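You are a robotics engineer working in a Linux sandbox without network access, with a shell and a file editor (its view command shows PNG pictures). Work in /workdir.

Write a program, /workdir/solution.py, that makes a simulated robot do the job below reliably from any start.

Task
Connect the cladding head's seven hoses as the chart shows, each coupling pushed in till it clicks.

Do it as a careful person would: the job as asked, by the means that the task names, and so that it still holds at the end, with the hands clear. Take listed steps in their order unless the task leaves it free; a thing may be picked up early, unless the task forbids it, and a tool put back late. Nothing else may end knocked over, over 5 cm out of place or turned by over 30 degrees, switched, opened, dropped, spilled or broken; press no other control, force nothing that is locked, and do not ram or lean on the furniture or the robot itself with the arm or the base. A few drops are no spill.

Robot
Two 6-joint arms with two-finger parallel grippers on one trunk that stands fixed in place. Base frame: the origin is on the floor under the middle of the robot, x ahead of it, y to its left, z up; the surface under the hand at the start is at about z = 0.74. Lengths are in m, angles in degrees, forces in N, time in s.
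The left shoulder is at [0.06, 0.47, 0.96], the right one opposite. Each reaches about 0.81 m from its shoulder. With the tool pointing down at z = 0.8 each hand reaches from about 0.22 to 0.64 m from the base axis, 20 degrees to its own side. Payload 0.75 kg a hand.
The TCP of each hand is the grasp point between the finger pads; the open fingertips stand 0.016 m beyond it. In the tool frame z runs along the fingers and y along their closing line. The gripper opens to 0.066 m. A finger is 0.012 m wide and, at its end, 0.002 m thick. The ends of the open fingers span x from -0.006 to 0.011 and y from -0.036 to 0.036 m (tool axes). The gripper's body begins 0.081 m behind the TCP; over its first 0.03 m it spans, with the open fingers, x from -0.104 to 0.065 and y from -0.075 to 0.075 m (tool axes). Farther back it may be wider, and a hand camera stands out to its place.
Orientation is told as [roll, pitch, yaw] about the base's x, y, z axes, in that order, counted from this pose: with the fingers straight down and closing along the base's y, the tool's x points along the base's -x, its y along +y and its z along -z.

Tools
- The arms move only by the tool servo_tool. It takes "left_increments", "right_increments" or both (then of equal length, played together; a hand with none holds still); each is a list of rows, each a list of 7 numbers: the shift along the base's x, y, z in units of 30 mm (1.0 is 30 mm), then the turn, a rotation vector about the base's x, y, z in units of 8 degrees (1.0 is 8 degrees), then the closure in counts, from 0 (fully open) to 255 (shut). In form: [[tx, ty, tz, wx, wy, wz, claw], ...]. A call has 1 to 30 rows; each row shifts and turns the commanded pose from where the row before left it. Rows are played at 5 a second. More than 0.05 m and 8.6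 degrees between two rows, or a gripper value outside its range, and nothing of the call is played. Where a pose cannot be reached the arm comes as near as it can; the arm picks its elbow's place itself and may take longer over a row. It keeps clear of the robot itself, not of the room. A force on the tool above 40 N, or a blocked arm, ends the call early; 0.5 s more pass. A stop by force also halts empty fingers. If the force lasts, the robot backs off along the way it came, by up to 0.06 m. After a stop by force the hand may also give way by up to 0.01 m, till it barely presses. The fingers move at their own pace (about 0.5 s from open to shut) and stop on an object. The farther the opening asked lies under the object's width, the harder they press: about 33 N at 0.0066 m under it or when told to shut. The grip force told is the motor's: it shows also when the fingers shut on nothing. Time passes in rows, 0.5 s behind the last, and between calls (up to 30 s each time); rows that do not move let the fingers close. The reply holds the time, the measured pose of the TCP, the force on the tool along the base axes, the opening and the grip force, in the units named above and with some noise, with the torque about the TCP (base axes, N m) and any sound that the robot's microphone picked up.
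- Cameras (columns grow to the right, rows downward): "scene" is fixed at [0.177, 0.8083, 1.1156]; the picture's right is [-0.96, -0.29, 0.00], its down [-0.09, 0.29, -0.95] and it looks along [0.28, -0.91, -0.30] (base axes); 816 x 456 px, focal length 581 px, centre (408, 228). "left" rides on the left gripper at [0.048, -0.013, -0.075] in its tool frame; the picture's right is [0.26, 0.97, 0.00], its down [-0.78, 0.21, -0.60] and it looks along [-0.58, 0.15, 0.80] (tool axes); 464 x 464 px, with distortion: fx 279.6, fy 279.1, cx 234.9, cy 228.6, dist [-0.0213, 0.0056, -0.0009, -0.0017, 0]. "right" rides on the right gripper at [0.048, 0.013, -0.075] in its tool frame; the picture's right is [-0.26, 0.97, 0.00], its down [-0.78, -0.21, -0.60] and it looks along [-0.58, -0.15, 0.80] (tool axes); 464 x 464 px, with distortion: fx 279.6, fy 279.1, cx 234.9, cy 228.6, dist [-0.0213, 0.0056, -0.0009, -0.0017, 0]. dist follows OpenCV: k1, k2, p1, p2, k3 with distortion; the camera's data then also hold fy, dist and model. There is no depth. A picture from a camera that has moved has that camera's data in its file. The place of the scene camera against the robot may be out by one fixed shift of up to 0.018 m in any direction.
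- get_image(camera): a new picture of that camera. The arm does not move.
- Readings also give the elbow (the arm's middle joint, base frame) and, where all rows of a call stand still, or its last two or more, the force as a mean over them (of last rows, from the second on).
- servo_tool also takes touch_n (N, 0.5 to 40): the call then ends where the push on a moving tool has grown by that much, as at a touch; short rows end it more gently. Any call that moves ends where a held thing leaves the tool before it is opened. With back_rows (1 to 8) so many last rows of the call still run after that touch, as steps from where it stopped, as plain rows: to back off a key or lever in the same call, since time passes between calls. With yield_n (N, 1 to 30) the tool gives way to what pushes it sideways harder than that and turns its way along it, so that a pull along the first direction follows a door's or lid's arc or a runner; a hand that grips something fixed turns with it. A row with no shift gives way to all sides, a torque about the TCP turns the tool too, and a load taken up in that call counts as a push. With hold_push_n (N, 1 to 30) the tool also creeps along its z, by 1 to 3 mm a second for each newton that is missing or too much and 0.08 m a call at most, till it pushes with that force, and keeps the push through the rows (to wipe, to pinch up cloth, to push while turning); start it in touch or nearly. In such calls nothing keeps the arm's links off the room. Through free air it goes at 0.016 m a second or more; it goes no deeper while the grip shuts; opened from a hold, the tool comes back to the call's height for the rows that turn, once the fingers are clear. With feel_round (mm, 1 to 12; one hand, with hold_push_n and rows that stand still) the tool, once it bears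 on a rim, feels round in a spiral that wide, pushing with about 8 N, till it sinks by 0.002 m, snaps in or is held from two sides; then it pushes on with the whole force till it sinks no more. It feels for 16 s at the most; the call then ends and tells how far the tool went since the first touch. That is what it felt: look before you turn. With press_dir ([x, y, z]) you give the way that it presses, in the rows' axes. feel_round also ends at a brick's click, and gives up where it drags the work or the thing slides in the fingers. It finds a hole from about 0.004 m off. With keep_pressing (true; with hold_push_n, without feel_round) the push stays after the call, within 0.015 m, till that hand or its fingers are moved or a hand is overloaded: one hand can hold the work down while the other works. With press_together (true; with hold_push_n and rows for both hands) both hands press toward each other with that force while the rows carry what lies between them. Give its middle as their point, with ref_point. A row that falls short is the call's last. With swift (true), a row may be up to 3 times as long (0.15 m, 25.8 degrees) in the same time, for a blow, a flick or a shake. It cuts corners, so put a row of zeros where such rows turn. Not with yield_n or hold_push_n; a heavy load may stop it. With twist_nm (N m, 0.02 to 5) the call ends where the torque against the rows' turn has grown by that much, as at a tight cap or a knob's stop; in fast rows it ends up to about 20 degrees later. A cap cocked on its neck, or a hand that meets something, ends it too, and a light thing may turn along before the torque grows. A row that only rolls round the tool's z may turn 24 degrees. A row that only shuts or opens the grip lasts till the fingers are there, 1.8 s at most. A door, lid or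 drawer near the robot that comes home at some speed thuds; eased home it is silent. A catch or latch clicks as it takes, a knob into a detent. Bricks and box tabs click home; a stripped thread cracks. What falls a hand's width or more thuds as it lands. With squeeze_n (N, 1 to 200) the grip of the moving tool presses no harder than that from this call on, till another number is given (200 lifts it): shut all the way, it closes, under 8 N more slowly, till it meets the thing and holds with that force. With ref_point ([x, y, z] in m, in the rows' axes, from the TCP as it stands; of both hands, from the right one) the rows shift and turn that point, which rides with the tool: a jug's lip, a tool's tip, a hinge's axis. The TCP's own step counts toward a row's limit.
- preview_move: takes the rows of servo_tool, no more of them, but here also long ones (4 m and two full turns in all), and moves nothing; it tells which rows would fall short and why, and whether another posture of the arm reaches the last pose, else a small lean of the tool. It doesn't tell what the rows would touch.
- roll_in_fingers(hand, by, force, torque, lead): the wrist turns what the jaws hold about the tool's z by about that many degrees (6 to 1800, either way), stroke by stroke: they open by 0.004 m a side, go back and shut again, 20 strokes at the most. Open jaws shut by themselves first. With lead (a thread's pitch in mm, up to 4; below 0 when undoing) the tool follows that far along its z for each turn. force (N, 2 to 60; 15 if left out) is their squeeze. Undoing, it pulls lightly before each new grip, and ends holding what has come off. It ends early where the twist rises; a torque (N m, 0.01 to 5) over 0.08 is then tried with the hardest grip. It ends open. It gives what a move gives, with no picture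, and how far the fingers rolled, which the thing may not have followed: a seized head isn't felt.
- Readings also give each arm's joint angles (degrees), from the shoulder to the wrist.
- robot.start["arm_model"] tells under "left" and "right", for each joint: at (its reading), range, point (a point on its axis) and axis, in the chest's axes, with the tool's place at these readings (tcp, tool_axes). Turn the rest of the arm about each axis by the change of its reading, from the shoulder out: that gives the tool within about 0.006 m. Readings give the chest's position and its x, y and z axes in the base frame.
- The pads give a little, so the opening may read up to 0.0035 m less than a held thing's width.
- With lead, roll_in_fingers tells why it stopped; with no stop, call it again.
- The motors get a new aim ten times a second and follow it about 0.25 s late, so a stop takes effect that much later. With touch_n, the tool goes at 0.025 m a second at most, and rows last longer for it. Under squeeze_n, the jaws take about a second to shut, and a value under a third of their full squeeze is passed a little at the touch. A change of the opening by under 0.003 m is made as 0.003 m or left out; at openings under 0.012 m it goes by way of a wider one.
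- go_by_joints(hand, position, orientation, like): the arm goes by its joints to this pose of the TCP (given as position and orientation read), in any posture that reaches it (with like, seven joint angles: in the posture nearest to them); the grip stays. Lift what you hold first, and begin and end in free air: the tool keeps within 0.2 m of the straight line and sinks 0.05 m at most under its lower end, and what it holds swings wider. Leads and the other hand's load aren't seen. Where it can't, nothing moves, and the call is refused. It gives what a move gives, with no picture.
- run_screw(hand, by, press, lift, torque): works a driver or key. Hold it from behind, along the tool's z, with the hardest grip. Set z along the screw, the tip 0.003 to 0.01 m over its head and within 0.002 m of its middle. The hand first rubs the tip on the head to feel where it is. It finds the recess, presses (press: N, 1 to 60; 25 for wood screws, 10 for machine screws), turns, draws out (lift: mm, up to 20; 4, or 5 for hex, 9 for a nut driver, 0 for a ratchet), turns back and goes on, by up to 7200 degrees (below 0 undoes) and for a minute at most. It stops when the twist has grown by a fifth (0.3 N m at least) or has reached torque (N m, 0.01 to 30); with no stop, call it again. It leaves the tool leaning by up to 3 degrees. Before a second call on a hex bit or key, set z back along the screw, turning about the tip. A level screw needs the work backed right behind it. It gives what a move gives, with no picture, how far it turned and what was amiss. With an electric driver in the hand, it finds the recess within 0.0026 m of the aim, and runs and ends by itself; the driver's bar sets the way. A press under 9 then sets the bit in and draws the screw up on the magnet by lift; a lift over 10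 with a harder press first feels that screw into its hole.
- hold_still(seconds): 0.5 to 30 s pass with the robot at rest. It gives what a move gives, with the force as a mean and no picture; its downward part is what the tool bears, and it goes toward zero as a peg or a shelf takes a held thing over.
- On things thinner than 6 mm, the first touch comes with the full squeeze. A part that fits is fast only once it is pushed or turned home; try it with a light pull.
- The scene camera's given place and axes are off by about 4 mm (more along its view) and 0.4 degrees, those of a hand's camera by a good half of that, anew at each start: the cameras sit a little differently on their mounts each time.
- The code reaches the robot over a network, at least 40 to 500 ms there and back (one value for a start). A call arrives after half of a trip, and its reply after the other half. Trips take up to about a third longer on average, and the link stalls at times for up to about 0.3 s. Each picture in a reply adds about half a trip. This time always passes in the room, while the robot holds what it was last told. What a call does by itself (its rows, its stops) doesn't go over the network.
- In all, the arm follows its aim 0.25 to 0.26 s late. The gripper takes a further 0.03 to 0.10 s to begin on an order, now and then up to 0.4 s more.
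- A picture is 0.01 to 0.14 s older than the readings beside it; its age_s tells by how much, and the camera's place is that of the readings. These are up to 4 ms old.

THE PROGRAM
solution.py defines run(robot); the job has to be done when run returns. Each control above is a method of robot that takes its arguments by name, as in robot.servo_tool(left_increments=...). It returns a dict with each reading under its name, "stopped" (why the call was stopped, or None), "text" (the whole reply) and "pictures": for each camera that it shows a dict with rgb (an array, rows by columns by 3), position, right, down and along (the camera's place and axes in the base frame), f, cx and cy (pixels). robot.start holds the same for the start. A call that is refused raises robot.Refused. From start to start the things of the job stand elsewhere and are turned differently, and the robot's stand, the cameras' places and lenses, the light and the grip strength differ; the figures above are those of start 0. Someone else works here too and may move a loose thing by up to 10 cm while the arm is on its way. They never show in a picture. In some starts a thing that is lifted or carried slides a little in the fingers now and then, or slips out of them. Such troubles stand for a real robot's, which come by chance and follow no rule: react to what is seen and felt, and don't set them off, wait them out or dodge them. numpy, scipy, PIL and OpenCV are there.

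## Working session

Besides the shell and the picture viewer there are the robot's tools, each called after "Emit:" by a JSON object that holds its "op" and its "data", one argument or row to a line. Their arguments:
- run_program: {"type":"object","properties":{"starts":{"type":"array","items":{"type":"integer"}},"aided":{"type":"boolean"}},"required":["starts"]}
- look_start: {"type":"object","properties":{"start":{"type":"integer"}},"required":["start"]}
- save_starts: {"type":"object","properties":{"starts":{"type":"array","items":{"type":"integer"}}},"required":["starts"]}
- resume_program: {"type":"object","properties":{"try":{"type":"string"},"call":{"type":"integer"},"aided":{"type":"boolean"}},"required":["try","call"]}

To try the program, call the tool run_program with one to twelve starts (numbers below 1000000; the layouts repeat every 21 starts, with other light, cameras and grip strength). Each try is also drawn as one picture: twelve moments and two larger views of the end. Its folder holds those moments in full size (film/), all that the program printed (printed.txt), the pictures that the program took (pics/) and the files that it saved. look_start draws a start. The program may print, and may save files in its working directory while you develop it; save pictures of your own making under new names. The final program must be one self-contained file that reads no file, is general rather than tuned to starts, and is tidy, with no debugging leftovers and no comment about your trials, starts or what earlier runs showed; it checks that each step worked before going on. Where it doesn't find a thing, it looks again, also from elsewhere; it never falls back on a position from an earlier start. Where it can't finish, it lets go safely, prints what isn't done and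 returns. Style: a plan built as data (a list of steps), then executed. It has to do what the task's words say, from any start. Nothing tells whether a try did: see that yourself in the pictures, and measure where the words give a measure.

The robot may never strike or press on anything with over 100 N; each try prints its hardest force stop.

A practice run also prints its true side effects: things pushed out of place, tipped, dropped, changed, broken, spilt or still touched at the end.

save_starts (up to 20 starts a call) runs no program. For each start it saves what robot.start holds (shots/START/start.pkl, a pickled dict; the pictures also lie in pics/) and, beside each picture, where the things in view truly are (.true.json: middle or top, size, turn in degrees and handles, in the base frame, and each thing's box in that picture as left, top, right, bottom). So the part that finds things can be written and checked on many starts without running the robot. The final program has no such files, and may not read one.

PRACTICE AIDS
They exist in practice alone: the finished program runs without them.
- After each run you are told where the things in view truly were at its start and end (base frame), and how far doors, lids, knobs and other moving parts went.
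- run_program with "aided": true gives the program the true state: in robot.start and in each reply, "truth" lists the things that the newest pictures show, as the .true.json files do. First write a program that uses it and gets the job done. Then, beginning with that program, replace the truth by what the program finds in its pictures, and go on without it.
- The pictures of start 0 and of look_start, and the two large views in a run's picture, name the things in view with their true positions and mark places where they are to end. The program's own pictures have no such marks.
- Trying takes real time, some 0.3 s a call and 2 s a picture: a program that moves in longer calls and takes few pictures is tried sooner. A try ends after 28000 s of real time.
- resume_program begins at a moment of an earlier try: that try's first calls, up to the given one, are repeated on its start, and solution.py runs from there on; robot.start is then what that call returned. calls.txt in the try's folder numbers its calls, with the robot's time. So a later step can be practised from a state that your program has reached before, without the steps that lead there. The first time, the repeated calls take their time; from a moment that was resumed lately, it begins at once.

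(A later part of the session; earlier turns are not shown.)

```bash
cd /workdir && cat parts/p40_couplings.py parts/p45_bench.py
```

```text
# ---------------------------------------------------------------- the couplings

COLOURS = ("white", "red", "green", "blue")
# A coupling's parts, from its tip backward, and the height of its axis when it lies on the bench.
NIPPLE_END, MIDDLE, BODY_END, FERRULE_END = 0.014, 0.028, 0.0415, 0.0485
LYING_Z = 0.7472
# The share of its outline that pictures have to show for a coupling to be trusted.
TRUSTED = 0.48


def paints(view):
    """Maps of how brass, white, red, green and blue each pixel is, with the bench's grey as 1."""
    if view.paints is None:
        rgb = view.rgb.astype(np.float32)
        x, y = np.mgrid[0.24:0.53:0.004, -0.55:0.55:0.004]
        uv = view.project(np.stack([x, y, np.full_like(x, TABLE_Z)], -1))
        seen = sample(rgb, uv)[sample(view.free, uv) > 0.99]
        seen = seen if len(seen) > 100 else rgb[:140].reshape(-1, 3)
        seen = seen[seen.sum(1) > 0.3 * np.percentile(seen.sum(1), 90)]
        cast = np.median(seen / np.maximum(seen.mean(1, keepdims=True), 1), 0)
        r, g, b = np.moveaxis(rgb / (cast * np.median(seen.mean(1))), -1, 0)
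        brass = np.minimum(r, g) - b
        view.paints = {"brass": brass, "white": np.minimum(np.minimum(r, g), b),
                       "red": r - g - 0.7 * np.maximum(brass, 0), "green": g - np.maximum(r, b),
                       "blue": b - np.maximum(r, g), "light": np.maximum(np.maximum(r, g), b)}
    return view.paints


def shares(view):
    """Maps of how surely each pixel belongs to a nipple or to a hose of each colour."""
    if view.shares is None:
        maps = paints(view)
        light = maps["light"] + 0.1
        found = {name: np.clip((maps[name] / light - low) / (high - low), 0, 1) for name, low, high in
                 (("brass", 0.1, 0.3), ("red", 0.15, 0.4), ("green", 0.1, 0.3), ("blue", 0.12, 0.35))}
        # Where a red hose crosses a green one, their colours mix to that of brass.
        red, green = (cv2.dilate(found[name], np.ones((7, 7))) for name in ("red", "green"))
        found["brass"] = found["brass"] * (1 - red * green)
        small = cv2.resize(maps["white"], None, fx=0.25, fy=0.25, interpolation=cv2.INTER_AREA)
        bench = ndimage.percentile_filter(np.where(view.free[2::4, 2::4] > 0, small, 1.0), 45, size=21)
        bench = cv2.resize(np.clip(bench, 0.6, 1.2), maps["white"].shape[::-1])
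        found["white"] = np.clip((maps["white"] / bench - 1.1) / 0.25, 0, 1)
        view.shares = {name: (share * view.free).astype(np.float32) for name, share in found.items()}
    return view.shares


@dataclass(eq=False)
class Coupling:
    colour: str
    tip: np.ndarray
    axis: np.ndarray
    score: float = 0.0  # how much of its outline the pictures showed
    nipple: float = 0.0  # the same for its nipple alone

    def at(self, behind):
        return self.tip - np.multiply.outer(behind, self.axis)

    def gap(self, other):
        """How far another coupling is from lying in this one's place."""
        return np.linalg.norm(self.at([0.007, 0.04]) - other.at([0.007, 0.04]), axis=1).max()

    def in_tool(self, p, R):
        return Coupling(self.colour, (self.tip - p) @ R, self.axis @ R, self.score, self.nipple)

    def in_base(self, p, R):
        return Coupling(self.colour, p + R @ self.tip, R @ self.axis, self.score, self.nipple)


def spot_couplings(view, z=LYING_Z):
    """The couplings in one picture, taken to lie level at a height."""
    maps = shares(view)
    spots = np.argwhere(maps["brass"] > 0.6)[:, ::-1].astype(float)
    if len(spots):
        spots = view.at_height(spots, z)
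        spots = spots[(spots[:, 0] > 0.15) & (spots[:, 0] < 0.62) & (np.linalg.norm(spots - view.p, axis=1) < 0.55)]
    if not len(spots):
        return []
    spots = spots[np.unique(np.round(spots[:, :2] / 0.0015), axis=0, return_index=True)[1]]
    yaws = np.radians(np.arange(0, 360, 7.5))
    ahead, aside = np.array([heading(yaw) for yaw in yaws]), np.array([heading(yaw + np.pi / 2) for yaw in yaws])

    def mean(name, behind, across):
        s, t = (grid.ravel() / 1000 for grid in np.meshgrid(behind, across))
        points = spots[:, None, None] + (0.006 - s)[:, None] * ahead[:, None] + t[:, None] * aside[:, None]
        return sample(maps[name], view.project(points)).mean(-1)
    nipple = (mean("brass", [2, 5, 8], [-1.5, 1.5])
              - 0.5 * mean("brass", [-4, 17], [0]) - 0.5 * mean("brass", [4], [-5.5, 5.5]))
    bodies = np.array([mean(name, [18, 24, 30, 36], [-5, 0, 5]) - 0.5 * mean(name, [20, 28, 36], [-10, 10])
                       for name in COLOURS])
    scores = np.sqrt(np.clip(nipple, 0, 1) * np.clip(bodies.max(0), 0, 1) ** 2) ** (2 / 3)
    found = []
    while scores.max() > 0.45:
        i, k = np.unravel_index(scores.argmax(), scores.shape)
        new = Coupling(COLOURS[bodies[:, i, k].argmax()], spots[i] + 0.006 * ahead[k], ahead[k], scores[i, k])
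        found.append(new)
        offset = spots - spots[i]
        scores[(np.abs(offset @ ahead[k]) < 0.012) & (np.abs(offset @ aside[k]) < 0.0055)] = 0
        scores[np.linalg.norm(spots[:, None] - 0.022 * ahead - new.at(MIDDLE), axis=-1) < 0.009] = 0
    return found


def outline(tip, axis, eye):
    """Points on a coupling's outline as seen from eye, the way outward at each, and which are the nipple's."""
    back = eye - (tip - 0.02 * axis)
    toward = unit(back - axis * (back @ axis))
    side = np.cross(axis, toward)
    points, outward, brass = [], [], []

    def flank(stations, radius, nipple):
        for s, way in itertools.product(stations, (side, -side)):
            points.append(tip - s * axis + radius * way)
            outward.append(way)
            brass.append(nipple)

    def rim(s, radius, end, angles, nipple):
        face = (eye - tip + s * axis) @ axis * end
        flatness = abs(face * (back @ toward)) / (back @ back)
        for angle in np.radians(angles):
            points.append(tip - s * axis + radius * (np.sin(angle) * side - np.sign(face) * np.cos(angle) * toward))
            outward.append(end * np.cos(angle) * axis + flatness * np.sin(angle) * side)
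            brass.append(nipple)
    hidden = np.clip(-(back @ axis) / (back @ toward) * 0.004, 0, 0.008)
    flank(np.linspace(0.0015, NIPPLE_END - 0.003 - hidden, 4), 0.0031, True)
    rim(0.0, 0.0023, 1, [-45, -22, 0, 22, 45], True)
    flank([0.018, 0.022, 0.026], 0.0073, False)
    flank([0.031, 0.035, 0.039], 0.007, False)
    rim(NIPPLE_END, 0.0064, 1, [-50, -25, 0, 25, 50], False)
    rim(BODY_END, 0.0066, -1, [-58, -48, 48, 58], False)
    return np.array(points), unit(outward), np.array(brass)


def edges(view, coupling, reach):
    """The edges in a picture next to a coupling's outline: pixel, way outward, and how clear each is."""
    points, outward, brass = outline(coupling.tip, coupling.axis, view.p)
    uv = view.project(points)
    normals = unit(view.project(points + 1e-4 * outward) - uv)
    span = max(2.5, reach * view.K[0, 0] / np.linalg.norm(coupling.tip - view.p))
    steps = np.arange(-np.ceil(span) - 1, np.ceil(span) + 1.1, 0.5)
    lines = uv[:, None] + steps[:, None] * normals[:, None]
    maps = paints(view)
    values = np.where(brass[:, None], sample(maps["brass"], lines), sample(maps[coupling.colour], lines))
    falls = -ndimage.gaussian_filter1d(values, 1.5, axis=1, order=1, mode="nearest") * 2
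    best = np.clip((falls * np.exp(-0.7 * (steps / span) ** 2)).argmax(1), 1, len(steps) - 2)
    before, top, after = (falls[np.arange(len(uv)), best + k] for k in (-1, 0, 1))
    offsets = steps[best] + 0.5 * np.clip(0.5 * (before - after) / np.minimum(before - 2 * top + after, -1e-6), -1, 1)
    free = sample(view.free, lines[:, ::3]).min(1) > 0.99
    return uv + offsets[:, None] * normals, normals, np.clip(top / 0.08 - 0.25, 0, 1) * free, free


def fit_coupling(views, guess, prior, reaches=(0.004, 0.003, 0.002, 0.0012)):
    """Fits a coupling's outline to pictures. prior(tip, axis) gives misfits that hold it where they tell little."""
    coupling = Coupling(guess.colour, guess.tip, guess.axis)
    for reach in reaches:
        found = [edges(view, coupling, reach) for view in views]
        side = unit(np.cross(UP, coupling.axis))
        ways = np.array([side, np.cross(coupling.axis, side)])

        def moved(x):
            axis = unit(coupling.axis + x[3:] @ ways / 25)
            return coupling.tip + x[:3] / 1000 + 0.02 * (axis - coupling.axis), axis

        def misses(x):
            return [((view.project(outline(*moved(x), view.p)[0]) - uv) * normals).sum(1)
                    for view, (uv, normals, _, _) in zip(views, found)]

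        def misfits(x):
            return np.r_[np.concatenate(misses(x)), prior(*moved(x))]
        start = misfits(np.zeros(5))
        J = np.array([(misfits(0.05 * step) - start) / 0.05 for step in np.eye(5)]).T
        clear = np.concatenate([item[2] for item in found])
        x, slack = np.zeros(5), max(0.6, 500 * reach)
        for _ in range(6):
            left = (start + J @ x)[:len(clear)]
            weights = np.r_[clear / (1 + (left / slack) ** 2) ** 2, np.ones(len(start) - len(clear))]
            x = -np.linalg.solve(J.T * weights @ J + 0.02 * np.eye(5), J.T * weights @ start)
        coupling = Coupling(guess.colour, *moved(x))
    seen, shown = np.concatenate([item[3] for item in found]), clear * (np.abs(left) < 1.3)
    brass = np.tile(outline(coupling.tip, coupling.axis, views[0].p)[2], len(views))
    coupling.score = float(shown.sum() / max(seen.sum(), 0.6 * len(found[0][3])))
    coupling.nipple = float(shown[brass].mean())
    return coupling


def lying(z=LYING_Z, slope=0.0, spread=0.0015):
    """A prior for the height of a coupling's middle and for its slope."""
    return lambda tip, axis: np.array([tip[2] - MIDDLE * axis[2] - z, (axis[2] - slope) / 27]) / spread


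def lying_like(coupling, spread):
    return lying(coupling.at(MIDDLE)[2], coupling.axis[2], spread)


def seen_twice(sight, other):
    """The coupling that two sights (coupling, view) show if it lies on top of something, or None."""
    (a, first), (b, second) = sight, other
    if first is second or a.colour != b.colour or a.axis @ b.axis < 0.7 or a.gap(b) > 0.06:
        return None
    places = []
    for behind in (0.005, 0.035):
        rays = unit([a.at(behind) - first.p, b.at(behind) - second.p])
        lengths = np.linalg.lstsq(rays.T * [1, -1], second.p - first.p, rcond=None)[0]
        near = np.array([first.p, second.p]) + lengths[:, None] * rays
        if np.linalg.norm(near[0] - near[1]) > 0.006 or not TABLE_Z < near[0, 2] < TABLE_Z + 0.07:
            return None
        places.append(near.mean(0))
    axis = unit(places[0] - places[1])
    guess = Coupling(a.colour, places[0] + 0.005 * axis, axis)
    found = fit_coupling([first, second], guess, lying_like(guess, 0.01))
    return found if found.score > TRUSTED and abs(found.axis[2]) < 0.87 else None


def find_couplings(views, possible):
    """The loose couplings in some pictures. possible(coupling) tells where one can lie."""
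    sights = [(found, view) for view in views for found in spot_couplings(view) if possible(found)]
    fitted = []
    for found, view in sorted(sights, key=lambda sight: np.linalg.norm(sight[0].tip - sight[1].p) - sight[0].score):
        if all(found.gap(known) > 0.011 or known.score < TRUSTED for known, _ in fitted):
            fitted.append((fit_coupling([view], found, lying(), reaches=(0.003, 0.002)), view))
    lone = [(found, view) for found, view in fitted
            if all(other is view or sight.gap(found) > 0.006 for sight, other in sights)]
    raised = [found for pair in itertools.combinations(lone, 2) if (found := seen_twice(*pair))]
    level = [found for found, view in fitted if found.score > 0.3 and all(
        np.linalg.norm(view.project(found.at(0.02)) - view.project(known.at(0.02))) > 7 for known in raised)]
    loose = []
    for found in sorted(raised + level, key=lambda found: -found.score):
        if all(found.gap(known) > 0.008 and np.linalg.norm(found.at(0.007) - known.at(0.007)) > 0.005
               for known in loose):
            loose.append(found)
    return loose


def track(view, held, touching=None):
    """Where a coupling now is in the fingers that took it as held. touching is a plane that its tip bears on."""
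    normal = np.cross(held.axis, [0, 1, 0])

    def prior(tip, axis):
        now = Coupling(held.colour, tip, axis).in_tool(*view.tool)
        slide = now.at(0.03) - held.at(0.03)
        return np.array([slide @ held.axis / 0.003, slide @ normal / (0.003 if touching else 0.001), slide[1] / 0.0001,
                         (now.axis - held.axis)[1] / 0.004, now.axis @ normal / 0.1,
                         (tip - touching[0]) @ touching[1] / 0.0005 if touching else 0.0])
    best = None
    for pivot, slide in itertools.product((0, 0.25, -0.25, 0.5, -0.5), (0, 0.006, -0.006, 0.012)):
        axis = turn([0, pivot, 0]) @ held.axis
        guess = Coupling(held.colour, held.at(0.03 - slide) + 0.03 * axis, axis)
        found = fit_coupling([view], guess.in_base(*view.tool), prior)
        if best is None or found.score + found.nipple > best.score + best.nipple + 0.08:
            best = found
        if best.score > 0.8 * held.score and best.nipple > 0.6:
            break
    return best.in_tool(*view.tool)


# ---------------------------------------------------------------- the hoses on the bench

MAP_PIXEL = 0.0015
MAP_CORNER = np.array([0.14, -0.72])
HOSE_STEP, HOSE_STEPS = 0.005, 79
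HOME_DEPTH = 0.013
UNTRACED = 40.0


def map_at(chart, points):
    return sample(chart, (points[..., 1::-1] - MAP_CORNER[::-1]) / MAP_PIXEL)


class Bench:
    """A map of the hoses and the loose couplings, from pictures taken above them."""

    def __init__(self, views, possible):
        x, y = MAP_CORNER[:, None, None] + MAP_PIXEL * np.mgrid[:266, :960]
        grid = np.stack([x, y, np.full_like(x, TABLE_Z + 0.004)], -1)
        sums, total = dict.fromkeys(COLOURS, 0.0), 1e-6
        for view in views:
            uv = view.project(grid)
            weight = (sample(view.free, uv) > 0.99) * (0.3 / np.linalg.norm(grid - view.p, axis=-1)) ** 14
            total = total + weight
            for colour in COLOURS:
                sums[colour] = sums[colour] + weight * sample(shares(view)[colour], uv)
        self.maps = {}
        for colour in COLOURS:
            share = (sums[colour] / total).astype(np.float32)
            wide = cv2.morphologyEx(share, cv2.MORPH_OPEN, np.ones((19, 19)))
            self.maps[colour] = cv2.GaussianBlur(share - wide, (0, 0), 0.9)
        self.loose, self.ways = find_couplings(views, possible), {}

    def of_colour(self, colour):
        return [coupling for coupling in self.loose if coupling.colour == colour]

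    def clutter(self, points):
        return sum(map_at(chart, points) for chart in self.maps.values())

    def follow(self, coupling):
        """The likely ways of a coupling's hose: for each step their places, headings, costs and forerunners."""
        if coupling in self.ways:
            return self.ways[coupling]
        places, yaws = coupling.at([FERRULE_END])[:, :2], np.array([yaw_of(-coupling.axis)])
        bends, costs = np.zeros(1), np.zeros(1)
        choices, steps = np.radians([-24, -16, -9, -4, 0, 4, 9, 16, 24]), []
        for _ in range(HOSE_STEPS + 3):
            parents = np.repeat(np.arange(len(yaws)), len(choices))
            bend = np.tile(choices, len(yaws))
            yaws = yaws[parents] + bend
            places = places[parents] + HOSE_STEP * np.c_[np.cos(yaws), np.sin(yaws)]
            costs = (costs[parents] + 1 - np.minimum(map_at(self.maps[coupling.colour], places) / 0.8, 1)
                     + 3 * bend ** 2 + 8 * (bend - bends[parents]) ** 2)
            order = np.argsort(costs)
            cells = np.round(np.c_[places / 0.0025, yaws / 0.15][order]).astype(np.int64) @ [1 << 24, 1 << 12, 1]
            kept = order[np.sort(np.unique(cells, return_index=True)[1])[:1200]]
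            places, yaws, bends, costs = places[kept], yaws[kept], bend[kept], costs[kept]
            steps.append((places, yaws, costs, parents[kept]))
        self.ways[coupling] = steps
        return steps

    def way(self, coupling, other):
        """How ill the best way from a coupling fits a hose that ends at another, and its last step."""
        raised = other.tip[2] > TABLE_Z + 0.025
        short, play = (8, 0.008) if raised else (0, 0.003)
        end, best = other.at(FERRULE_END + HOSE_STEP * short)[:2], (UNTRACED, None, None)
        for step in range(HOSE_STEPS - short - 8, HOSE_STEPS - short + 3):
            places, yaws, costs, _ = self.follow(coupling)[step]
            costs = (costs + (np.linalg.norm(places - end, axis=1) / play) ** 2
                     + (wrap(yaws - yaw_of(other.axis)) / 0.3) ** 2 + ((step + 1.5 + short - HOSE_STEPS) / 2) ** 2)
            if costs.min() < best[0]:
                best = costs.min(), step, costs.argmin()
        return best

    def path(self, coupling, ends=()):
        """The places along a coupling's hose, as far as it can be followed."""
        others = [other for other in (*self.of_colour(coupling.colour), *ends) if other is not coupling]
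        _, step, index = min([(UNTRACED, 55, 0)] + [self.way(coupling, other) for other in others],
                             key=lambda way: way[0])
        path = []
        for places, _, _, parents in self.follow(coupling)[step::-1]:
            path.append(places[index])
            index = parents[index]
        return np.array(path[::-1])

    def curl(self, coupling):
        """1 if a coupling's hose bends round to its left, -1 if to its right."""
        yaws = np.unwrap([yaw_of(step) for step in np.diff(self.path(coupling)[:56], axis=0)])
        return 1 if yaws[-1] < yaws[0] else -1

    def mates(self, plugged):
        """How ill each loose coupling fits as a plugged one's other end, with the rest paired off."""
        loose = self.of_colour(plugged.colour)
        trusted = [coupling for coupling in loose if coupling.score > TRUSTED][:9]
        pairs = {frozenset(pair): min(self.way(*pair)[0], self.way(*pair[::-1])[0])
                 for pair in itertools.combinations(trusted, 2)}

        def paired(rest):
            if len(rest) < 2:
                return len(rest) * UNTRACED / 2
            return min(UNTRACED / 2 + paired(rest[1:]),
                       *(pairs[frozenset((rest[0], other))] + paired([c for c in rest[1:] if c is not other])
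                         for other in rest[1:]))
        rests = {coupling: paired([c for c in trusted if c is not coupling]) for coupling in loose}
        return {coupling: min(self.way(coupling, plugged)[0], 25.0) + 0.3 * (rest - min(rests.values()))
                for coupling, rest in rests.items()}
```

```bash
cd /workdir && cat parts/p50_hand.py parts/p55_grasp.py parts/p60_cell.py
```

```text
# ---------------------------------------------------------------- the hands

OPEN, SHUT = 0.066, 0.0
# How far each joint trails its command through friction, and how stiff it is (N m a radian).
SLACK = np.radians([0.1, 0.7, 0.35, 0.15, 0.15, 0.15])
STIFFNESS = np.array([70.0, 250.0, 330.0, 65.0, 115.0, 18.0])
NO_FORCE = np.zeros(3)
# The first joint is the weakest: it gives no more once it trails its command by this much.
MOST_LAG = np.radians(6.3)
PADS = np.array([0.0034, 0.0, 0.0095])


def steps_between(poses):
    return [(b[0] - a[0], turn_of(b[1] @ a[1].T)) for a, b in zip(poses, poses[1:])]


class Hand:
    """One arm. Its poses are true ones, with the gauged errors taken out."""

    def __init__(self, robot, name, heard):
        self.robot, self.name, self.side, self.heard = robot, name, SIDE[name], heard
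        self.model = ArmModel(robot.start, name)
        self.opening = OPEN
        self.lens = View(robot.start["pictures"][name], name, None)
        self.open_free = None
        self.slack = np.zeros(6)
        self.take_readings(robot.start)
        self.aim = self.told

    def take_readings(self, reply):
        angles = Rotation.from_euler("xyz", reply[f"{self.name}_orientation"], degrees=True)
        self.told = np.array(reply[f"{self.name}_position"]), angles.as_matrix() @ TOOL_DOWN
        self.q = self.model.refined(np.radians(reply[f"{self.name}_joint angles"])[JOINTS], *self.told)
        self.p, self.R = self.model.true_tool(self.q)
        self.force = np.array(reply[f"{self.name}_force"])
        self.width = reply[f"{self.name}_gripper_width"]
        self.stopped = reply.get("stopped")
        self.heard.update(re.findall(r"\w+", str(reply.get("heard") or "")))

    def look(self):
        view = self.model.view(self.robot.get_image(camera=self.name)["pictures"][self.name], self.name, self.q)
        if self.open_free is not None and self.opening == OPEN:
            view.free = self.open_free
        return view

    def would_see(self, p, R, points):
        """The share of some points that the camera would show past the open fingers."""
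        uv = self.lens.project(points, self.model.camera_on(p, R, self.model.errors))
        return sample(self.open_free, uv).mean()

    def posture(self, p, R, near=None):
        """The joint readings that put the tool at a pose with the wrist bent forward, or None."""
        model = self.model
        for seed in (near, model.seed(p, R)):
            q = None if seed is None else model.solve(p, R, seed)
            if q is not None and q[4] > 0:
                return q - model.offsets(model.weight_torques(q), model.errors)
        return None

    def strain(self, p, R):
        """How near a pose is to the end of the arm's reach: 0 well within it, infinite beyond."""
        q, model = self.posture(p, R), self.model
        if q is None or q[4] < 0.2 or (np.abs(q - model.limits.T) < 0.06).any():
            return np.inf
        stretch = np.linalg.norm(model.chain(q)[2][4] - model.points[1])
        return np.inf if stretch > 0.587 else max(0, stretch - 0.54) / 0.025 + max(0, 0.35 - q[4]) / 0.1

    def easiest(self, options):
        """Of options (cost, p, R) the one that costs least with its strain."""
        best = np.inf, None, None
        for cost, p, R in options:
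            if cost < best[0]:
                best = min(best, (cost + self.strain(p, R), p, R), key=lambda option: option[0])
        return best

    def send(self, steps, **options):
        """Plays steps (shift, turn) of the command, a row to each."""
        claw = int(round(255 * (1 - self.opening / OPEN)))
        rows = []
        for shift, spin in steps:
            n = int(max(np.linalg.norm(shift) / 0.048, np.linalg.norm(spin) / 0.146)) + 1
            rows += [[*map(float, shift / n / 0.03), *map(float, np.degrees(spin) / n / 8), claw]] * n
            self.aim = self.aim[0] + shift, turn(spin) @ self.aim[1]
        for i in range(0, len(rows), 30):
            try:
                self.take_readings(self.robot.servo_tool(**{f"{self.name}_increments": rows[i:i + 30]}, **options))
            except self.robot.Refused as refusal:
                self.aim = self.told
                raise Trouble(f"a move was refused ({refusal})") from refusal
            if self.stopped:
                self.aim, self.slack = self.told, np.zeros(6)
                break

    def play(self, postures, push=NO_FORCE, **options):
        """Goes through postures, a row to each, and presses harder by push on the way."""
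        give = self.model.jacobian(self.q)[:3].T @ push / STIFFNESS
        poses, last = [self.model.chain(self.q + self.slack)], self.q
        for i, q in enumerate(postures):
            self.slack = np.clip(self.slack + 4 * (q - last), -SLACK, SLACK)
            poses.append(self.model.chain(q + self.slack + give * (i + 1) / len(postures)))
            last = q
        self.send(steps_between(poses), **options)

    def travel(self, poses, speed=0.25):
        """Goes through poses in free air, turning the joints evenly from one to the next."""
        path, last = [], self.q
        for p, R in poses:
            q = None if p is None else self.posture(p, R)
            if q is None:
                raise Trouble("a place is out of reach")
            (p0, R0), (p1, R1) = self.model.chain(last)[:2], self.model.chain(q)[:2]
            n = int(max(np.linalg.norm(p1 - p0) / (0.2 * speed), np.linalg.norm(turn_of(R1 @ R0.T)) / 0.12,
                        np.abs(q - last).max() / 0.2)) + 1
            path += [last + (q - last) * (i + 1) / n for i in range(n)]
            last = q
        self.play(path)
        if self.stopped:
            raise Trouble(self.stopped)

    def step(self, p, R, push=NO_FORCE, rows=1, **options):
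        """Goes straight to a pose nearby."""
        spin, path = turn_of(R @ self.R.T), [self.q]
        for share in np.arange(1, rows + 1) / rows:
            path.append(self.posture(self.p + share * (p - self.p), turn(share * spin) @ self.R, path[-1]))
            if path[-1] is None:
                raise Trouble("a place is out of reach")
        self.play(path[1:], push, **options)

    def settle(self, p, R, within=0.001, tries=3):
        """Works the tool up to a pose against the joints' friction."""
        for _ in range(tries):
            if np.linalg.norm(p - self.p) < within and np.linalg.norm(turn_of(R @ self.R.T)) < 15 * within:
                break
            self.step(p, R)

    def feel_round(self, along):
        """Presses on and feels round till the held thing sinks into a hole."""
        self.send([(np.zeros(3), np.zeros(3))] * 5, hold_push_n=8, feel_round=4, press_dir=[*map(float, along)])
        self.aim, self.slack = self.told, np.zeros(6)

    def lead(self):
        """How far the command is ahead of the tool."""
        return self.aim[0] - self.told[0], turn_of(self.aim[1] @ self.told[1].T)

    def spare_push(self, along):
        """How much harder the arm can push."""
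        lever = self.model.jacobian(self.q)[:3, 0]
        lag = abs(lever @ self.lead()[0]) / (lever @ lever)
        return (MOST_LAG - lag) * STIFFNESS[0] / max(abs(lever @ along), 0.05)

    def rock(self, along):
        """Rolls the pads to and fro about a line through them and keeps up the push."""
        spin = 0.12 * along
        swing = np.linalg.lstsq(self.model.jacobian(self.q), np.r_[np.cross(self.R @ PADS, spin), spin], rcond=1e-3)[0]
        swing *= min(1.0, 0.3 / np.abs(swing).max())
        swing += np.clip(4 * swing, -SLACK, SLACK)
        aim = self.model.refined(self.q, *self.aim)
        self.send(steps_between([self.model.chain(aim + way * swing) for way in (0, 1, 1, -1, -1, 1, 1, -1, -1, 0)]))

    def ease(self, lead):
        """Takes the push off by giving the command the lead that it had in free air."""
        shift, spin = self.lead()
        self.send([((lead[0] - shift) / 2, (lead[1] - spin) / 2)] * 2)

    def grip(self, opening):
        self.opening = opening
        self.send([(np.zeros(3), np.zeros(3))])

    def rise(self, by=0.06):
        """Draws the fingers back along their length."""
        self.step(self.p - by * self.R[:, 2], self.R, rows=3)


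# ---------------------------------------------------------------- ways to hold a coupling

BODY_WIDTHS = 0.0110, 0.0145
HOSE_WIDTHS = 0.0025, 0.0090


@dataclass
class Grasp:
    """Where the fingers go round a coupling: how far behind its tip, and how far to its left and right."""
    hold: float
    left: float
    right: float
    cost: float


def find_grasp(coupling, clutter):
    """The grasp with most room for the fingers. clutter(points) tells what else lies on the bench."""
    ahead = heading(yaw_of(coupling.axis))
    aside, across = np.cross(UP, ahead), np.arange(0.0095, 0.021, 0.001)
    grasps = []
    for cost, hold in ((0.0, 0.03), (0.3, 0.026), (0.5, 0.033), (0.8, 0.022), (1.5, 0.019)):
        stations = coupling.at(hold + np.linspace(-0.003, 0.011, 8)) - 0.002 * UP
        reaches = []
        for side in (aside, -aside):
            taken = clutter(stations[:, None] + across[:, None] * side).mean(0)
            room = across[np.argmax(np.r_[taken[:-1] > 0.2, True])]
            reaches.append(np.clip(room - 0.004, 0.0088, 0.015))
            cost += 3 * min(1.0, taken[1:4].mean() / 0.5) + (0.015 - reaches[-1]) / 0.01
        grasps.append(Grasp(hold, *reaches, cost))
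    return min(grasps, key=lambda grasp: grasp.cost)


OPEN_GRASP = Grasp(0.03, 0.015, 0.015, 0.0)


def finger_points(p, R, opening, heights=(0.0,)):
    """Points on the fingers' outer faces, at heights above their ends."""
    return p + np.array([[x, side * (opening / 2 + 0.002 + 0.43 * height), 0.016 - height]
                         for height in heights for x in (-0.0018 - 0.15 * height, 0.0086 + 0.15 * height)
                         for side in (-1, 1)]) @ R.T


def held_pose(held, tip, yaw, rise=0.0, roll=0.0):
    """The tool's pose that puts a held coupling's tip at a place, heading along yaw."""
    left = unit([0, 1, 0] - held.axis[1] * held.axis)
    R = turn(UP * yaw) @ turn([0, -rise, 0]) @ turn([roll, 0, 0]) @ np.array([held.axis, left, np.cross(held.axis, left)])
    return tip - R @ held.tip, R


USUAL_HOLD = Coupling("white", np.array([-0.029, 0.0, 0.02]), np.array([-0.966, 0.0, 0.259]))


# ---------------------------------------------------------------- the work place

BLOCK_TOP_Z = 0.80
BLOCK_END = 0.023
# Where a hand looks at the chart from: x, y (to its own side) and z, then in degrees
# its turn away from the chart, its pitch and its roll.
GAUGING = [(0.36, 0.30, 1.00, 0, 0, 0), (0.42, 0.36, 0.86, 25, 10, -20), (0.44, 0.20, 0.85, -20, 15, 20),
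           (0.33, 0.12, 0.98, 15, 20, 15), (0.43, 0.03, 0.85, 10, 25, -20), (0.38, 0.02, 0.92, -15, 0, -25),
           (0.34, 0.22, 0.87, 0, 10, 0)]
# Where a hand looks down from: x, y (to its own side) and pitch in degrees. It rests at the last one.
SURVEY = [(0.28, 0.04, -12), (0.33, 0.22, -18), (0.34, 0.41, -18)]
SECOND_SURVEY = [(0.34, 0.11, -5), (0.40, 0.31, -12), (0.36, 0.52, -15)]


def finger_free(views):
    """The part of a hand's pictures that its open fingers leave free."""
    brightest = np.max([view.rgb.max(2) / np.percentile(view.grey, 75) for view in views], 0)
    dark = cv2.morphologyEx((brightest < 0.55).astype(np.uint8), cv2.MORPH_OPEN, np.ones((5, 5)))
    return 1 - cv2.dilate(dark, np.ones((5, 5))).astype(np.float32)


class Cell:
    """The robot at its bench, with what it has found out about it."""

    def __init__(self, robot):
        self.heard = set()
        self.hands = {name: Hand(robot, name, self.heard) for name in HANDS}
        self.models = {name: hand.model for name, hand in self.hands.items()}
        self.chart_views, self.sightings = [], []
        self.row = self.along = self.ports = self.letters = None
        self.plugged = {}  # the coupling that sits in each port, home or not
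        self.clicked = set()
        self.doubtful = {}  # ports that have to be looked at, with the colour that they may hold
        self.missed = []  # loose couplings that a hand failed to take up
        self.hoses = []
        self.checked = False

    def other(self, hand):
        return self.hands[HANDS[1 - HANDS.index(hand.name)]]

    @staticmethod
    def station(hand, x, y, pitch):
        return np.array([x, hand.side * y, 0.98]), hand_axes(0, np.radians(pitch))

    def resting(self, hand):
        return np.linalg.norm(self.station(hand, *SURVEY[-1])[0] - hand.p) < 0.03

    def rest(self, hand):
        if not self.resting(hand):
            hand.opening = OPEN
            hand.travel([self.station(hand, *SURVEY[-1])], speed=0.35)

    def call(self, hand):
        """Makes way for a hand."""
        self.rest(self.other(hand))
        return hand

    def sight_chart(self, hand, shift):
        """Looks at the chart and the ports in many postures."""
        finder, views, middle = ChartFinder(), [], np.array([0.76, 0.12, 0.0])
        for x, y, z, away, pitch, roll in GAUGING:
            p = np.array([x, hand.side * y, z]) + shift
            yaw = 0.75 * yaw_of(middle - p) + hand.side * np.radians(away)
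            R = hand_axes(yaw, np.radians(pitch), hand.side * np.radians(roll))
            if np.isinf(hand.strain(p, R)):
                continue
            hand.travel([(p, R)])
            views.append(hand.look())
            found = finder.sighting(views[-1])
            if found:
                self.sightings.append((views[-1], *found))
                p, R = found[0]
                middle = views[-1].p + views[-1].R @ R.T @ (on_sheet([210, 120]) - p)
        hand.open_free = finger_free(views)
        for view in views:
            view.free = hand.open_free
        self.chart_views += views

    def gauge_arms(self, attempt):
        """Finds the arms' errors and the ports from sights of the chart and the ports, and reads the chart."""
        for hand in self.hands.values():
            self.sight_chart(self.call(hand), min(attempt, 1) * 0.025 * (heading(2.0 * attempt) + 0.5 * UP))
        if any(sum(view.hand == name for view, _, _ in self.sightings) < 4 for name in HANDS):
            raise Trouble("the chart was not seen often enough")

        def fit(*ports):
            _, row, badness = gauge(self.models, self.sightings, *ports)
            for view in self.chart_views:
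                self.models[view.hand].place(view)
            for hand in self.hands.values():
                hand.p, hand.R = hand.model.true_tool(hand.q)
            return row, badness
        fit()
        row, seen = find_row(self.chart_views)
        if seen < 11:
            raise Trouble("the ports were not found")
        for reach in (0.007, 0.003):
            holes = [(view, i, uv) for view in self.chart_views for i, port in enumerate(port_places(row))
                     if np.linalg.norm(port - view.p) < 0.33
                     and (uv := find_hole(view, port, row[2], reach)) is not None]
            row, badness = fit(row, holes)
        note("gauge", len(self.chart_views), [sum(s[0].hand == h for s in self.sightings) for h in HANDS], "seen", seen, "holes", len(holes), "bad", np.percentile(badness, [50, 90, 100]), "row", row)
        if len(holes) < 18 or np.median(badness) > 1.2:
            raise Trouble("the sights of the chart and the ports don't agree")
        self.row, self.along, self.ports = row, heading(row[2]), dict(zip(PORT_NAMES, port_places(row)))
        self.letters = read_letters(self.sightings)
        if self.letters is None:
            raise Trouble("the chart can't be read")
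        keep(self)

    def by_blocks(self, points, ahead, aside):
        """Which points lie farther than ahead beyond the ports' mouths, and within aside of a block."""
        offsets = points[..., None, :] - np.array(list(self.ports.values()))
        return ((offsets[..., 0, :] @ self.along > ahead)
                & (np.abs(offsets @ np.cross(UP, self.along)).min(-1) < BLOCK_END + aside))

    def can_lie(self, coupling):
        return not self.by_blocks(coupling.tip, 0.014, 0.02)

    def seated(self, port, colour, depth=HOME_DEPTH):
        """A coupling as it sits in a port."""
        return Coupling(colour, self.ports[port] + depth * self.along, self.along)

    def survey(self, closely=False):
        """Looks over the whole bench."""
        stations = sorted(SURVEY + SECOND_SURVEY * closely, key=lambda station: station[1])
        first, second = sorted(self.hands.values(), key=lambda hand: abs(hand.p[1]) + hand.p[2])
        views = []
        for hand, order in ((first, stations), (second, stations[::-1])):
            self.call(hand).opening = OPEN
            for station in order:
                p, R = self.station(hand, *station)
                if np.linalg.norm(p - hand.p) > 0.03:
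                    hand.travel([(p, R)], speed=0.35)
                views.append(hand.look())
        note("SURVEY", [v.n for v in views])
        return Bench(views, self.can_lie)

    def in_port(self, view, port, colour):
        """The coupling that a picture shows in a port, or None."""
        def prior(tip, axis):
            off = tip - self.ports[port]
            return np.r_[(off - self.along * (off @ self.along)) / 0.0007, (axis - self.along) / 0.04]
        found = max((fit_coupling([view], self.seated(port, colour, depth), prior)
                     for depth in (0.004, 0.0085, HOME_DEPTH)), key=lambda found: found.score)
        note("      in port", port, round(self.depth_in(port, found) * 1000, 1), round(found.score, 2))
        return found if found.score > 0.15 else None

    def depth_in(self, port, coupling):
        return (coupling.tip - self.ports[port]) @ self.along

    def look_at_port(self, port):
        """A picture of a port from as steeply above as a hand can get."""
        options = []
        for hand in self.hands.values():
            poses = []
            for pitch, roll, back in itertools.product((0, 15, 30), (0, 15, 30), (0.02, 0.04, 0.06)):
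                R = hand_axes(self.row[2], np.radians(pitch), -hand.side * np.radians(roll))
                p = self.ports[port] - back * self.along - 0.065 * R[:, 2]
                poses.append((pitch / 15 + roll / 30 + back / 0.02, p, R))
            options.append((*hand.easiest(sorted(poses, key=lambda pose: pose[0])), hand))
        _, p, R, hand = min(options, key=lambda option: option[0])
        self.call(hand).opening = OPEN
        hand.travel([(p, R)])
        return hand.look()

    def inspect(self):
        """Looks at the ports that are in doubt, and notes what they hold."""
        if "pop" in self.heard:
            self.heard.discard("pop")
            self.doubtful.update({port: coupling.colour for port, coupling in self.plugged.items()})
        for port in sorted(self.doubtful, key=PORT_NAMES.index):
            view, colour = self.look_at_port(port), self.doubtful.pop(port)
            found = self.in_port(view, port, colour)
            if find_hole(view, self.ports[port], self.row[2], 0.003) is not None:
                self.plugged.pop(port, None)
                self.clicked.discard(port)
                note("EMPTY", port)
            elif found and port not in self.clicked:
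                self.plugged[port] = found
```

```bash
cd /workdir && cat parts/p70_handling.py parts/p80_plugging.py
```

```text
# ---------------------------------------------------------------- taking up, carrying and putting down

def fingers_clear(cell, p, R, opening):
    """Whether the fingers keep off the blocks and the plugged couplings."""
    points = finger_points(p, R, opening, np.arange(0, 0.07, 0.007))
    if (cell.by_blocks(points, -0.003, 0.015) & (points[:, 2] < BLOCK_TOP_Z + 0.004)).any():
        return False
    for port, coupling in cell.plugged.items():
        body = (cell.seated(port, coupling.colour).at(np.arange(0.015, 0.07, 0.005)) - p) @ R
        height = 0.016 - body[:, 2]
        if ((height > -0.009) & (np.abs(body[:, 0] - PADS[0]) < 0.014 + 0.15 * height)
                & (np.abs(body[:, 1]) < opening / 2 + 0.01 + 0.43 * height)).any():
            return False
    return True


def grasp_pose(cell, hand, coupling, grasp):
    """The cost and the tool's pose for a grasp; the cost is infinite where the hand can't get at it."""
    held, opening, options = coupling.at(grasp.hold), grasp.left + grasp.right, []
    slope = np.degrees(np.arcsin(coupling.axis[2]))
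    for pitch, roll in itertools.product((15, 21, 9, 27, 4), (0, 10, -10)):
        R = hand_axes(yaw_of(coupling.axis), np.radians(pitch + slope), np.radians(roll))
        z = max(TABLE_Z + 0.0012, held[2] - 0.0062) - finger_points(0, R, opening)[:, 2].min()
        p = held + R[:, 2] * (z - held[2]) / R[2, 2] + R[:, 1] * (grasp.left - grasp.right) / 2
        if -20 < pitch + slope < 40 and fingers_clear(cell, p, R, opening):
            options.append((grasp.cost + abs(pitch - 16) / 10 + abs(roll) / 8, p, R))
    return hand.easiest(options)


def reach_for(cell, hand, coupling, grasp):
    _, p, R = grasp_pose(cell, hand, coupling, grasp)
    if p is None:
        raise Trouble("the fingers can't get at the coupling")
    return p, R


def look_closely(cell, hand, coupling, grasp):
    """Looks at a loose coupling from the side and from just above. Gives its pose and the last view."""
    hand.opening, views = OPEN, []
    for above, shifts in ((0.085, (0.045, -0.045, 0.03, -0.03, 0.0)), (0.04, (0.0,))):
        p, R = reach_for(cell, hand, coupling, grasp)
        aside, rim = np.sign(R[1, 1] * hand.side) * R[:, 1], outline(coupling.tip, coupling.axis, p + UP)[0]
        places = [p - above * R[:, 2] + shift * aside for shift in shifts]
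        hand.travel([hand.easiest((0.4 * i + 8 * (1 - hand.would_see(place, R, rim)), place, R)
                                  for i, place in enumerate(places))[1:]])
        view = hand.look()
        if views:
            found = fit_coupling(views + [view], coupling, lying_like(coupling, 0.005))
        else:
            guesses = [coupling] + [found for found in spot_couplings(view, coupling.at(MIDDLE)[2])
                                    if found.colour == coupling.colour and found.gap(coupling) < 0.014]
            found = max((fit_coupling([view], guess, lying_like(coupling, 0.0015)) for guess in guesses),
                        key=lambda found: found.score)
        note("   close", found.tip, round(found.axis[2], 2), round(found.score, 2))
        if found.score > 0.3:
            coupling = found
            views.append(view)
    if view not in views:
        raise Trouble("the coupling is no longer where it lay")
    if abs(coupling.axis[2]) < 0.07 and abs(coupling.at(MIDDLE)[2] - LYING_Z) < 0.0035:
        coupling = fit_coupling(views, coupling, lying(spread=0.0003))
    return coupling, view


def take_up(cell, hand, coupling, grasp):
    """Takes a loose coupling by its body and tells how it lies in the fingers."""
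    cell.missed.append(coupling)
    coupling, view = look_closely(cell, cell.call(hand), coupling, grasp)
    grasp = find_grasp(coupling, lambda points: sum(
        sample(shares(view)[colour], view.project(points)) for colour in COLOURS))
    note("take", hand.name, coupling.colour, coupling.tip, round(np.degrees(yaw_of(coupling.axis))), "slope", round(coupling.axis[2], 2), "score", round(coupling.score, 2), "hold", grasp.hold, round(grasp.left, 3), round(grasp.right, 3))
    p, R = reach_for(cell, hand, coupling, grasp)
    hand.opening = grasp.left + grasp.right
    for above in (0.022, 0.013, 0.005, 0.0):
        hand.step(p - above * R[:, 2], R, rows=2)
        if hand.stopped or (p - hand.p) @ R[:, 2] > above + 0.007:
            raise Trouble("the fingers met something on their way down")
    note("   down", ((hand.p - p) * 1000).round(1), hand.force)
    hand.grip(SHUT)
    if not BODY_WIDTHS[0] < hand.width < BODY_WIDTHS[1]:
        raise Trouble("the fingers missed the coupling's body")
    view = hand.look()
    p, R = view.tool
    axis = unit(coupling.axis - R[:, 1] * (coupling.axis @ R[:, 1]))
    between = Coupling(coupling.colour, coupling.tip - R[:, 1] * ((coupling.tip - p) @ R[:, 1]), axis)
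    held = fit_coupling([view], between, lying_like(between, 0.0004)).in_tool(p, R)
    note("   held", hand.width, (held.tip * 1000).round(1), held.axis.round(3), round(held.score, 2))
    if held.score < 0.25:
        raise Trouble("the coupling can't be made out in the fingers")
    cell.missed.pop()
    hand.rise()
    check_hold(hand)
    return held


def check_hold(hand):
    if hand.width < BODY_WIDTHS[0]:
        raise Trouble("the coupling slipped out of the fingers")


def carrying(hand, held, tip, rise=0, yaw=0.0):
    """The cost and pose of carrying a coupling at a place, turned as little from yaw as the reach allows."""
    options = [(inward / 15 + roll / 15 + more / 10,
                *held_pose(held, np.array(tip), yaw - hand.side * np.radians(inward), np.radians(rise + more),
                           -hand.side * np.radians(roll)))
               for inward, roll, more in itertools.product((0, 20, 40), (0, 15, 30), (0, 15, 30))]
    return hand.easiest(sorted(options, key=lambda option: option[0]))


def laying(hand, held, y, side):
    """The costs and poses that lay a hanging hose down with its free end to one side of y."""
    return [carrying(hand, held, [x, y + side * aside, z], rise) for x, aside, z, rise in
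            ((0.395, 0.16, 1.175, 25), (0.395, 0.16, 1.09, 20), (0.385, 0.08, 0.995, 10), (0.405, 0.02, 0.89, 0))]


def landing(y, side):
    """About where the free end comes to lie when a hose is laid down like that."""
    return Coupling("white", np.array([0.31, y + side * 0.18, LYING_Z]), heading(side * np.pi / 2))


def hang_and_lay(hand, held, y, side):
    """Lifts a whole hose off the bench by one end, and lays its other end down to one side of y."""
    x0, y0, _ = held.in_base(hand.p, hand.R).tip
    inward = hand.side * max(hand.side * y0, 0.06)
    way = [carrying(hand, held, [(x0 + 0.4) / 2, (y0 + inward) / 2, 0.97], 10),
           carrying(hand, held, [0.4, inward, 1.175], 25)]
    down = laying(hand, held, y, side)
    hand.travel([pose[1:] for pose in way + down[:1]], speed=0.18)
    check_hold(hand)
    hand.travel([pose[1:] for pose in down[1:]], speed=0.15)
    check_hold(hand)


def carry(hand, held, y):
    """Carries the end of a hose whose other end is plugged over to y."""
    now = held.in_base(hand.p, hand.R)
    way = [carrying(hand, held, [(now.tip[0] + 0.4) / 2, now.tip[1], 0.88], yaw=yaw_of(now.axis) * 0.7),
           carrying(hand, held, [0.42, (now.tip[1] + 3 * y) / 4, 0.88])]
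    hand.travel([pose[1:] for pose in way if np.isfinite(pose[0])], speed=0.15)
    check_hold(hand)


def setting_down(hand, held, place):
    return hand.easiest((roll / 15, *held_pose(held, place.tip + 0.008 * UP, yaw_of(place.axis), 0.0,
                                               -hand.side * np.radians(roll))) for roll in (0, 10, 20, 28))


def put_down(hand, held, place):
    """Lays a held coupling on the bench and lets it go."""
    _, p, R = setting_down(hand, held, place)
    if p is None:
        raise Trouble("a place is out of reach")
    hand.travel([(p + 0.04 * UP, R), (p, R)], speed=0.1)
    hand.grip(0.026)
    hand.rise(0.08)


def passing_place(giver, bench):
    """A clear place where one hand can put a coupling down for the other."""
    ring = np.array([radius * heading(yaw) for radius in (0.008, 0.02, 0.032) for yaw in np.arange(12) * np.pi / 6])

    def cost(place):
        return (0.5 * setting_down(giver, USUAL_HOLD, place)[0] + 12 * bench.clutter(place.at(MIDDLE) + ring).mean()
                + abs(abs(place.tip[1]) - 0.09) / 0.04)
    return min((Coupling("white", np.array([x, -giver.side * y, LYING_Z]), heading(-giver.side * np.radians(35)))
                for x, y in itertools.product(np.arange(0.36, 0.45, 0.02), np.arange(0.03, 0.13, 0.015))), key=cost)


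def let_go(cell, hand):
    """Puts down the coupling that a hand carries, opens the hand and takes it up."""
    if hand.opening == SHUT and hand.width > HOSE_WIDTHS[1] and hand.p[2] > TABLE_Z + 0.03:
        place = np.array([0.42, hand.side * max(hand.side * hand.p[1], 0.05), LYING_Z])
        with contextlib.suppress(Trouble):
            hand.step(hand.p - 0.025 * cell.along, hand.R, rows=3)
            put_down(hand, USUAL_HOLD, Coupling("white", place, heading(0.0)))
    with contextlib.suppress(Trouble):
        if hand.opening == SHUT:
            hand.grip(0.024)
        if hand.p[2] < 0.83:
            hand.rise()


# ---------------------------------------------------------------- plugging

# The tries at a port: how far above its middle the nipple is aimed, and whether it is felt in.
ENTRIES = [(0.0004, False), (0.0011, False), (0.0004, True), (-0.0005, False), (0.0004, True)]
MOST_PUSH = 32.0


def plugging(cell, hand, held, port):
    """The cost of plugging a held coupling into a port, and the tool's axes for it."""
    tip = cell.ports[port] + 0.009 * cell.along
    return hand.easiest((roll / 12, *held_pose(held, tip, cell.row[2], 0.0, -hand.side * np.radians(roll)))
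                        for roll in (0, 7, 14, 20, 25, 30))[::2]


def plug_costs(cell, port):
    return {hand: plugging(cell, hand, USUAL_HOLD, port)[0] for hand in cell.hands.values()}


def line_up(cell, hand, held, port):
    """Brings a held coupling in front of a port, and gives the tool's pose at which its tip enters."""
    now, mouth, along = held, cell.ports[port], cell.along
    for gap in (0.028, 0.013, 0.013):
        R = plugging(cell, hand, now, port)[1]
        if R is None:
            raise Trouble("the port is out of reach with this hold")
        p = mouth - gap * along - R @ now.tip
        if np.linalg.norm(p - hand.p) > 0.04:
            hand.travel([(p - 0.035 * along + 0.035 * UP, R), (p - 0.008 * along + 0.004 * UP, R)], speed=0.12)
        hand.step(p - 0.004 * along, R, rows=2)
        hand.step(p, R)
        check_hold(hand)
        view = hand.look()
        last, now = now, track(view, held)
        pixel = find_hole(view, cell.ports[port], cell.row[2], 0.004)
        if pixel is not None:
            ray = view.rays(pixel)[0]
            mouth = view.p + ray * ((cell.ports[port] - view.p) @ ray)
        note("   line", port, gap, "moved", ((now.tip - held.tip) * 1000).round(1), round(np.degrees(np.arcsin(now.axis[2]) - np.arcsin(held.axis[2])), 1), "score", round(now.score, 2), "hole", pixel is not None and ((mouth - cell.ports[port]) * 1000).round(1))
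        if now.score < 0.2 or not 0.0 < now.axis[2] < 0.6 or not 0.012 < -now.tip[0] < 0.042:
            raise Trouble("the coupling has shifted too far in the fingers")
        if gap < 0.02 and now.gap(last) < 0.002:
            break
    R = turn(np.cross(R @ now.axis, along)) @ R
    return mouth - R @ now.tip, R


class Line:
    """A hand's way into a port, through the pose p, R."""

    def __init__(self, hand, p, R, along):
        self.hand, self.p, self.R, self.along = hand, p, R, along

    def depth(self):
        return (self.hand.p - self.p) @ self.along

    def load(self):
        return -self.hand.force @ self.along

    def go_on(self, further, harder=0.0):
        self.hand.step(self.p + (self.depth() + further) * self.along, self.R, harder * self.along,
                       rows=1 + int(harder / 5))


def start_in(cell, hand, held, port):
    """Puts a held coupling's nipple well into a port, so that it stays there by itself."""
    along = cell.along
    cell.heard.discard("snap")
    for higher, by_feel in ENTRIES:
        p, R = line_up(cell, hand, held, port)
        cell.doubtful[port] = held.colour
        line = Line(hand, p + higher * UP, R, along)
        for gap in (0.008, 0.004, 0.0015):
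            hand.step(line.p - gap * along, R)
        check_hold(hand)
        lead, idle = hand.lead(), line.load()
        note("   front", ((hand.p - p) * 1000).round(1), hand.force)
        if by_feel:
            hand.feel_round(along)
            line.p = hand.p - line.depth() * along
        else:
            line.go_on(0.0035)
        for _ in range(7):
            line.go_on(0.002, 1.5)
            note("      in", ((hand.p - p) * 1000).round(1), hand.force)
            if hand.stopped or line.depth() > 0.0085 or line.load() - idle > (12 if line.depth() > 0.0035 else 7):
                break
        view = hand.look()
        now = track(view, held).in_base(*view.tool)
        hand.ease(lead)
        note("   entered?", round(cell.depth_in(port, now) * 1000, 1), "score", round(now.score, 2), "feel", by_feel, "eased", hand.force)
        check_hold(hand)
        if "snap" in cell.heard or cell.depth_in(port, now) > 0.007:
            hand.grip(0.021)
            cell.plugged[port] = now
            del cell.doubtful[port]
            return
        held = track(view, held, (cell.ports[port] + 0.0005 * along, along))
        for _ in range(4):
            if line.depth() > -0.01:
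                line.go_on(-0.007)
    raise Trouble("the nipple did not go into the port")


def press_home(cell, hand, R):
    """Pushes a gripped hose on till its coupling clicks, and rocks it when the arm can give little more."""
    line, lead, at_most = Line(hand, hand.p, R, cell.along), hand.lead(), 0

    def over():
        return hand.stopped or "snap" in cell.heard or hand.width < HOSE_WIDTHS[0] or line.depth() > 0.022

    def spare():
        return min(hand.spare_push(cell.along), MOST_PUSH - line.load())
    for _ in range(16):
        line.go_on(0.0005, np.clip(spare(), 0.0, 6.0 if line.load() < 14 else 3.5))
        note("      push", ((hand.p - line.p) * 1000).round(1), hand.force, "spare", round(hand.spare_push(cell.along), 1), "snap" * ("snap" in cell.heard))
        at_most += spare() < 1.5
        if not over() and (spare() < 5 or line.load() > 22):
            hand.rock(cell.along)
            note("      rock", ((hand.p - line.p) * 1000).round(1), hand.force, "spare", round(hand.spare_push(cell.along), 1), "snap" * ("snap" in cell.heard))
        if over() or at_most > 3:
            break
    hand.ease(lead)


def push_home(cell, hand, port):
    """Takes a started coupling by the hose behind its ferrule, and pushes it in till it clicks."""
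    R = hand.R
    for _ in range(3):
        depth = cell.depth_in(port, cell.plugged[port])
        p = cell.ports[port] + (depth - FERRULE_END - 0.007) * cell.along - R @ PADS
        hand.step(p, R, rows=2)
        hand.settle(p, R, tries=2)
        hand.grip(SHUT)
        note("   regrip", ((hand.p - p) * 1000).round(1), hand.width, hand.force)
        if HOSE_WIDTHS[0] < hand.width < HOSE_WIDTHS[1]:
            press_home(cell, hand, R)
        hand.grip(0.021)
        if "snap" in cell.heard:
            return
        found = cell.in_port(hand.look(), port, cell.plugged[port].colour)
        if found is None:
            break
        cell.plugged[port] = found
    raise Trouble("the coupling did not click")


def come_over(cell, port, attempt):
    """Brings a hand's open fingers down round a started coupling."""
    costs = plug_costs(cell, port)
    hands = sorted((hand for hand in costs if np.isfinite(costs[hand])), key=costs.get)
    if not hands:
        raise Trouble("the port is out of reach")
    hand = cell.call(hands[attempt % len(hands)])
    R = plugging(cell, hand, USUAL_HOLD, port)[1]
    p = cell.plugged[port].at(FERRULE_END + 0.007) - R @ PADS
    hand.opening = 0.021
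    hand.travel([(p - 0.07 * R[:, 2], R)])
    for above in (0.035, 0.015):
        hand.step(p - above * R[:, 2], R, rows=2)
    return hand
```

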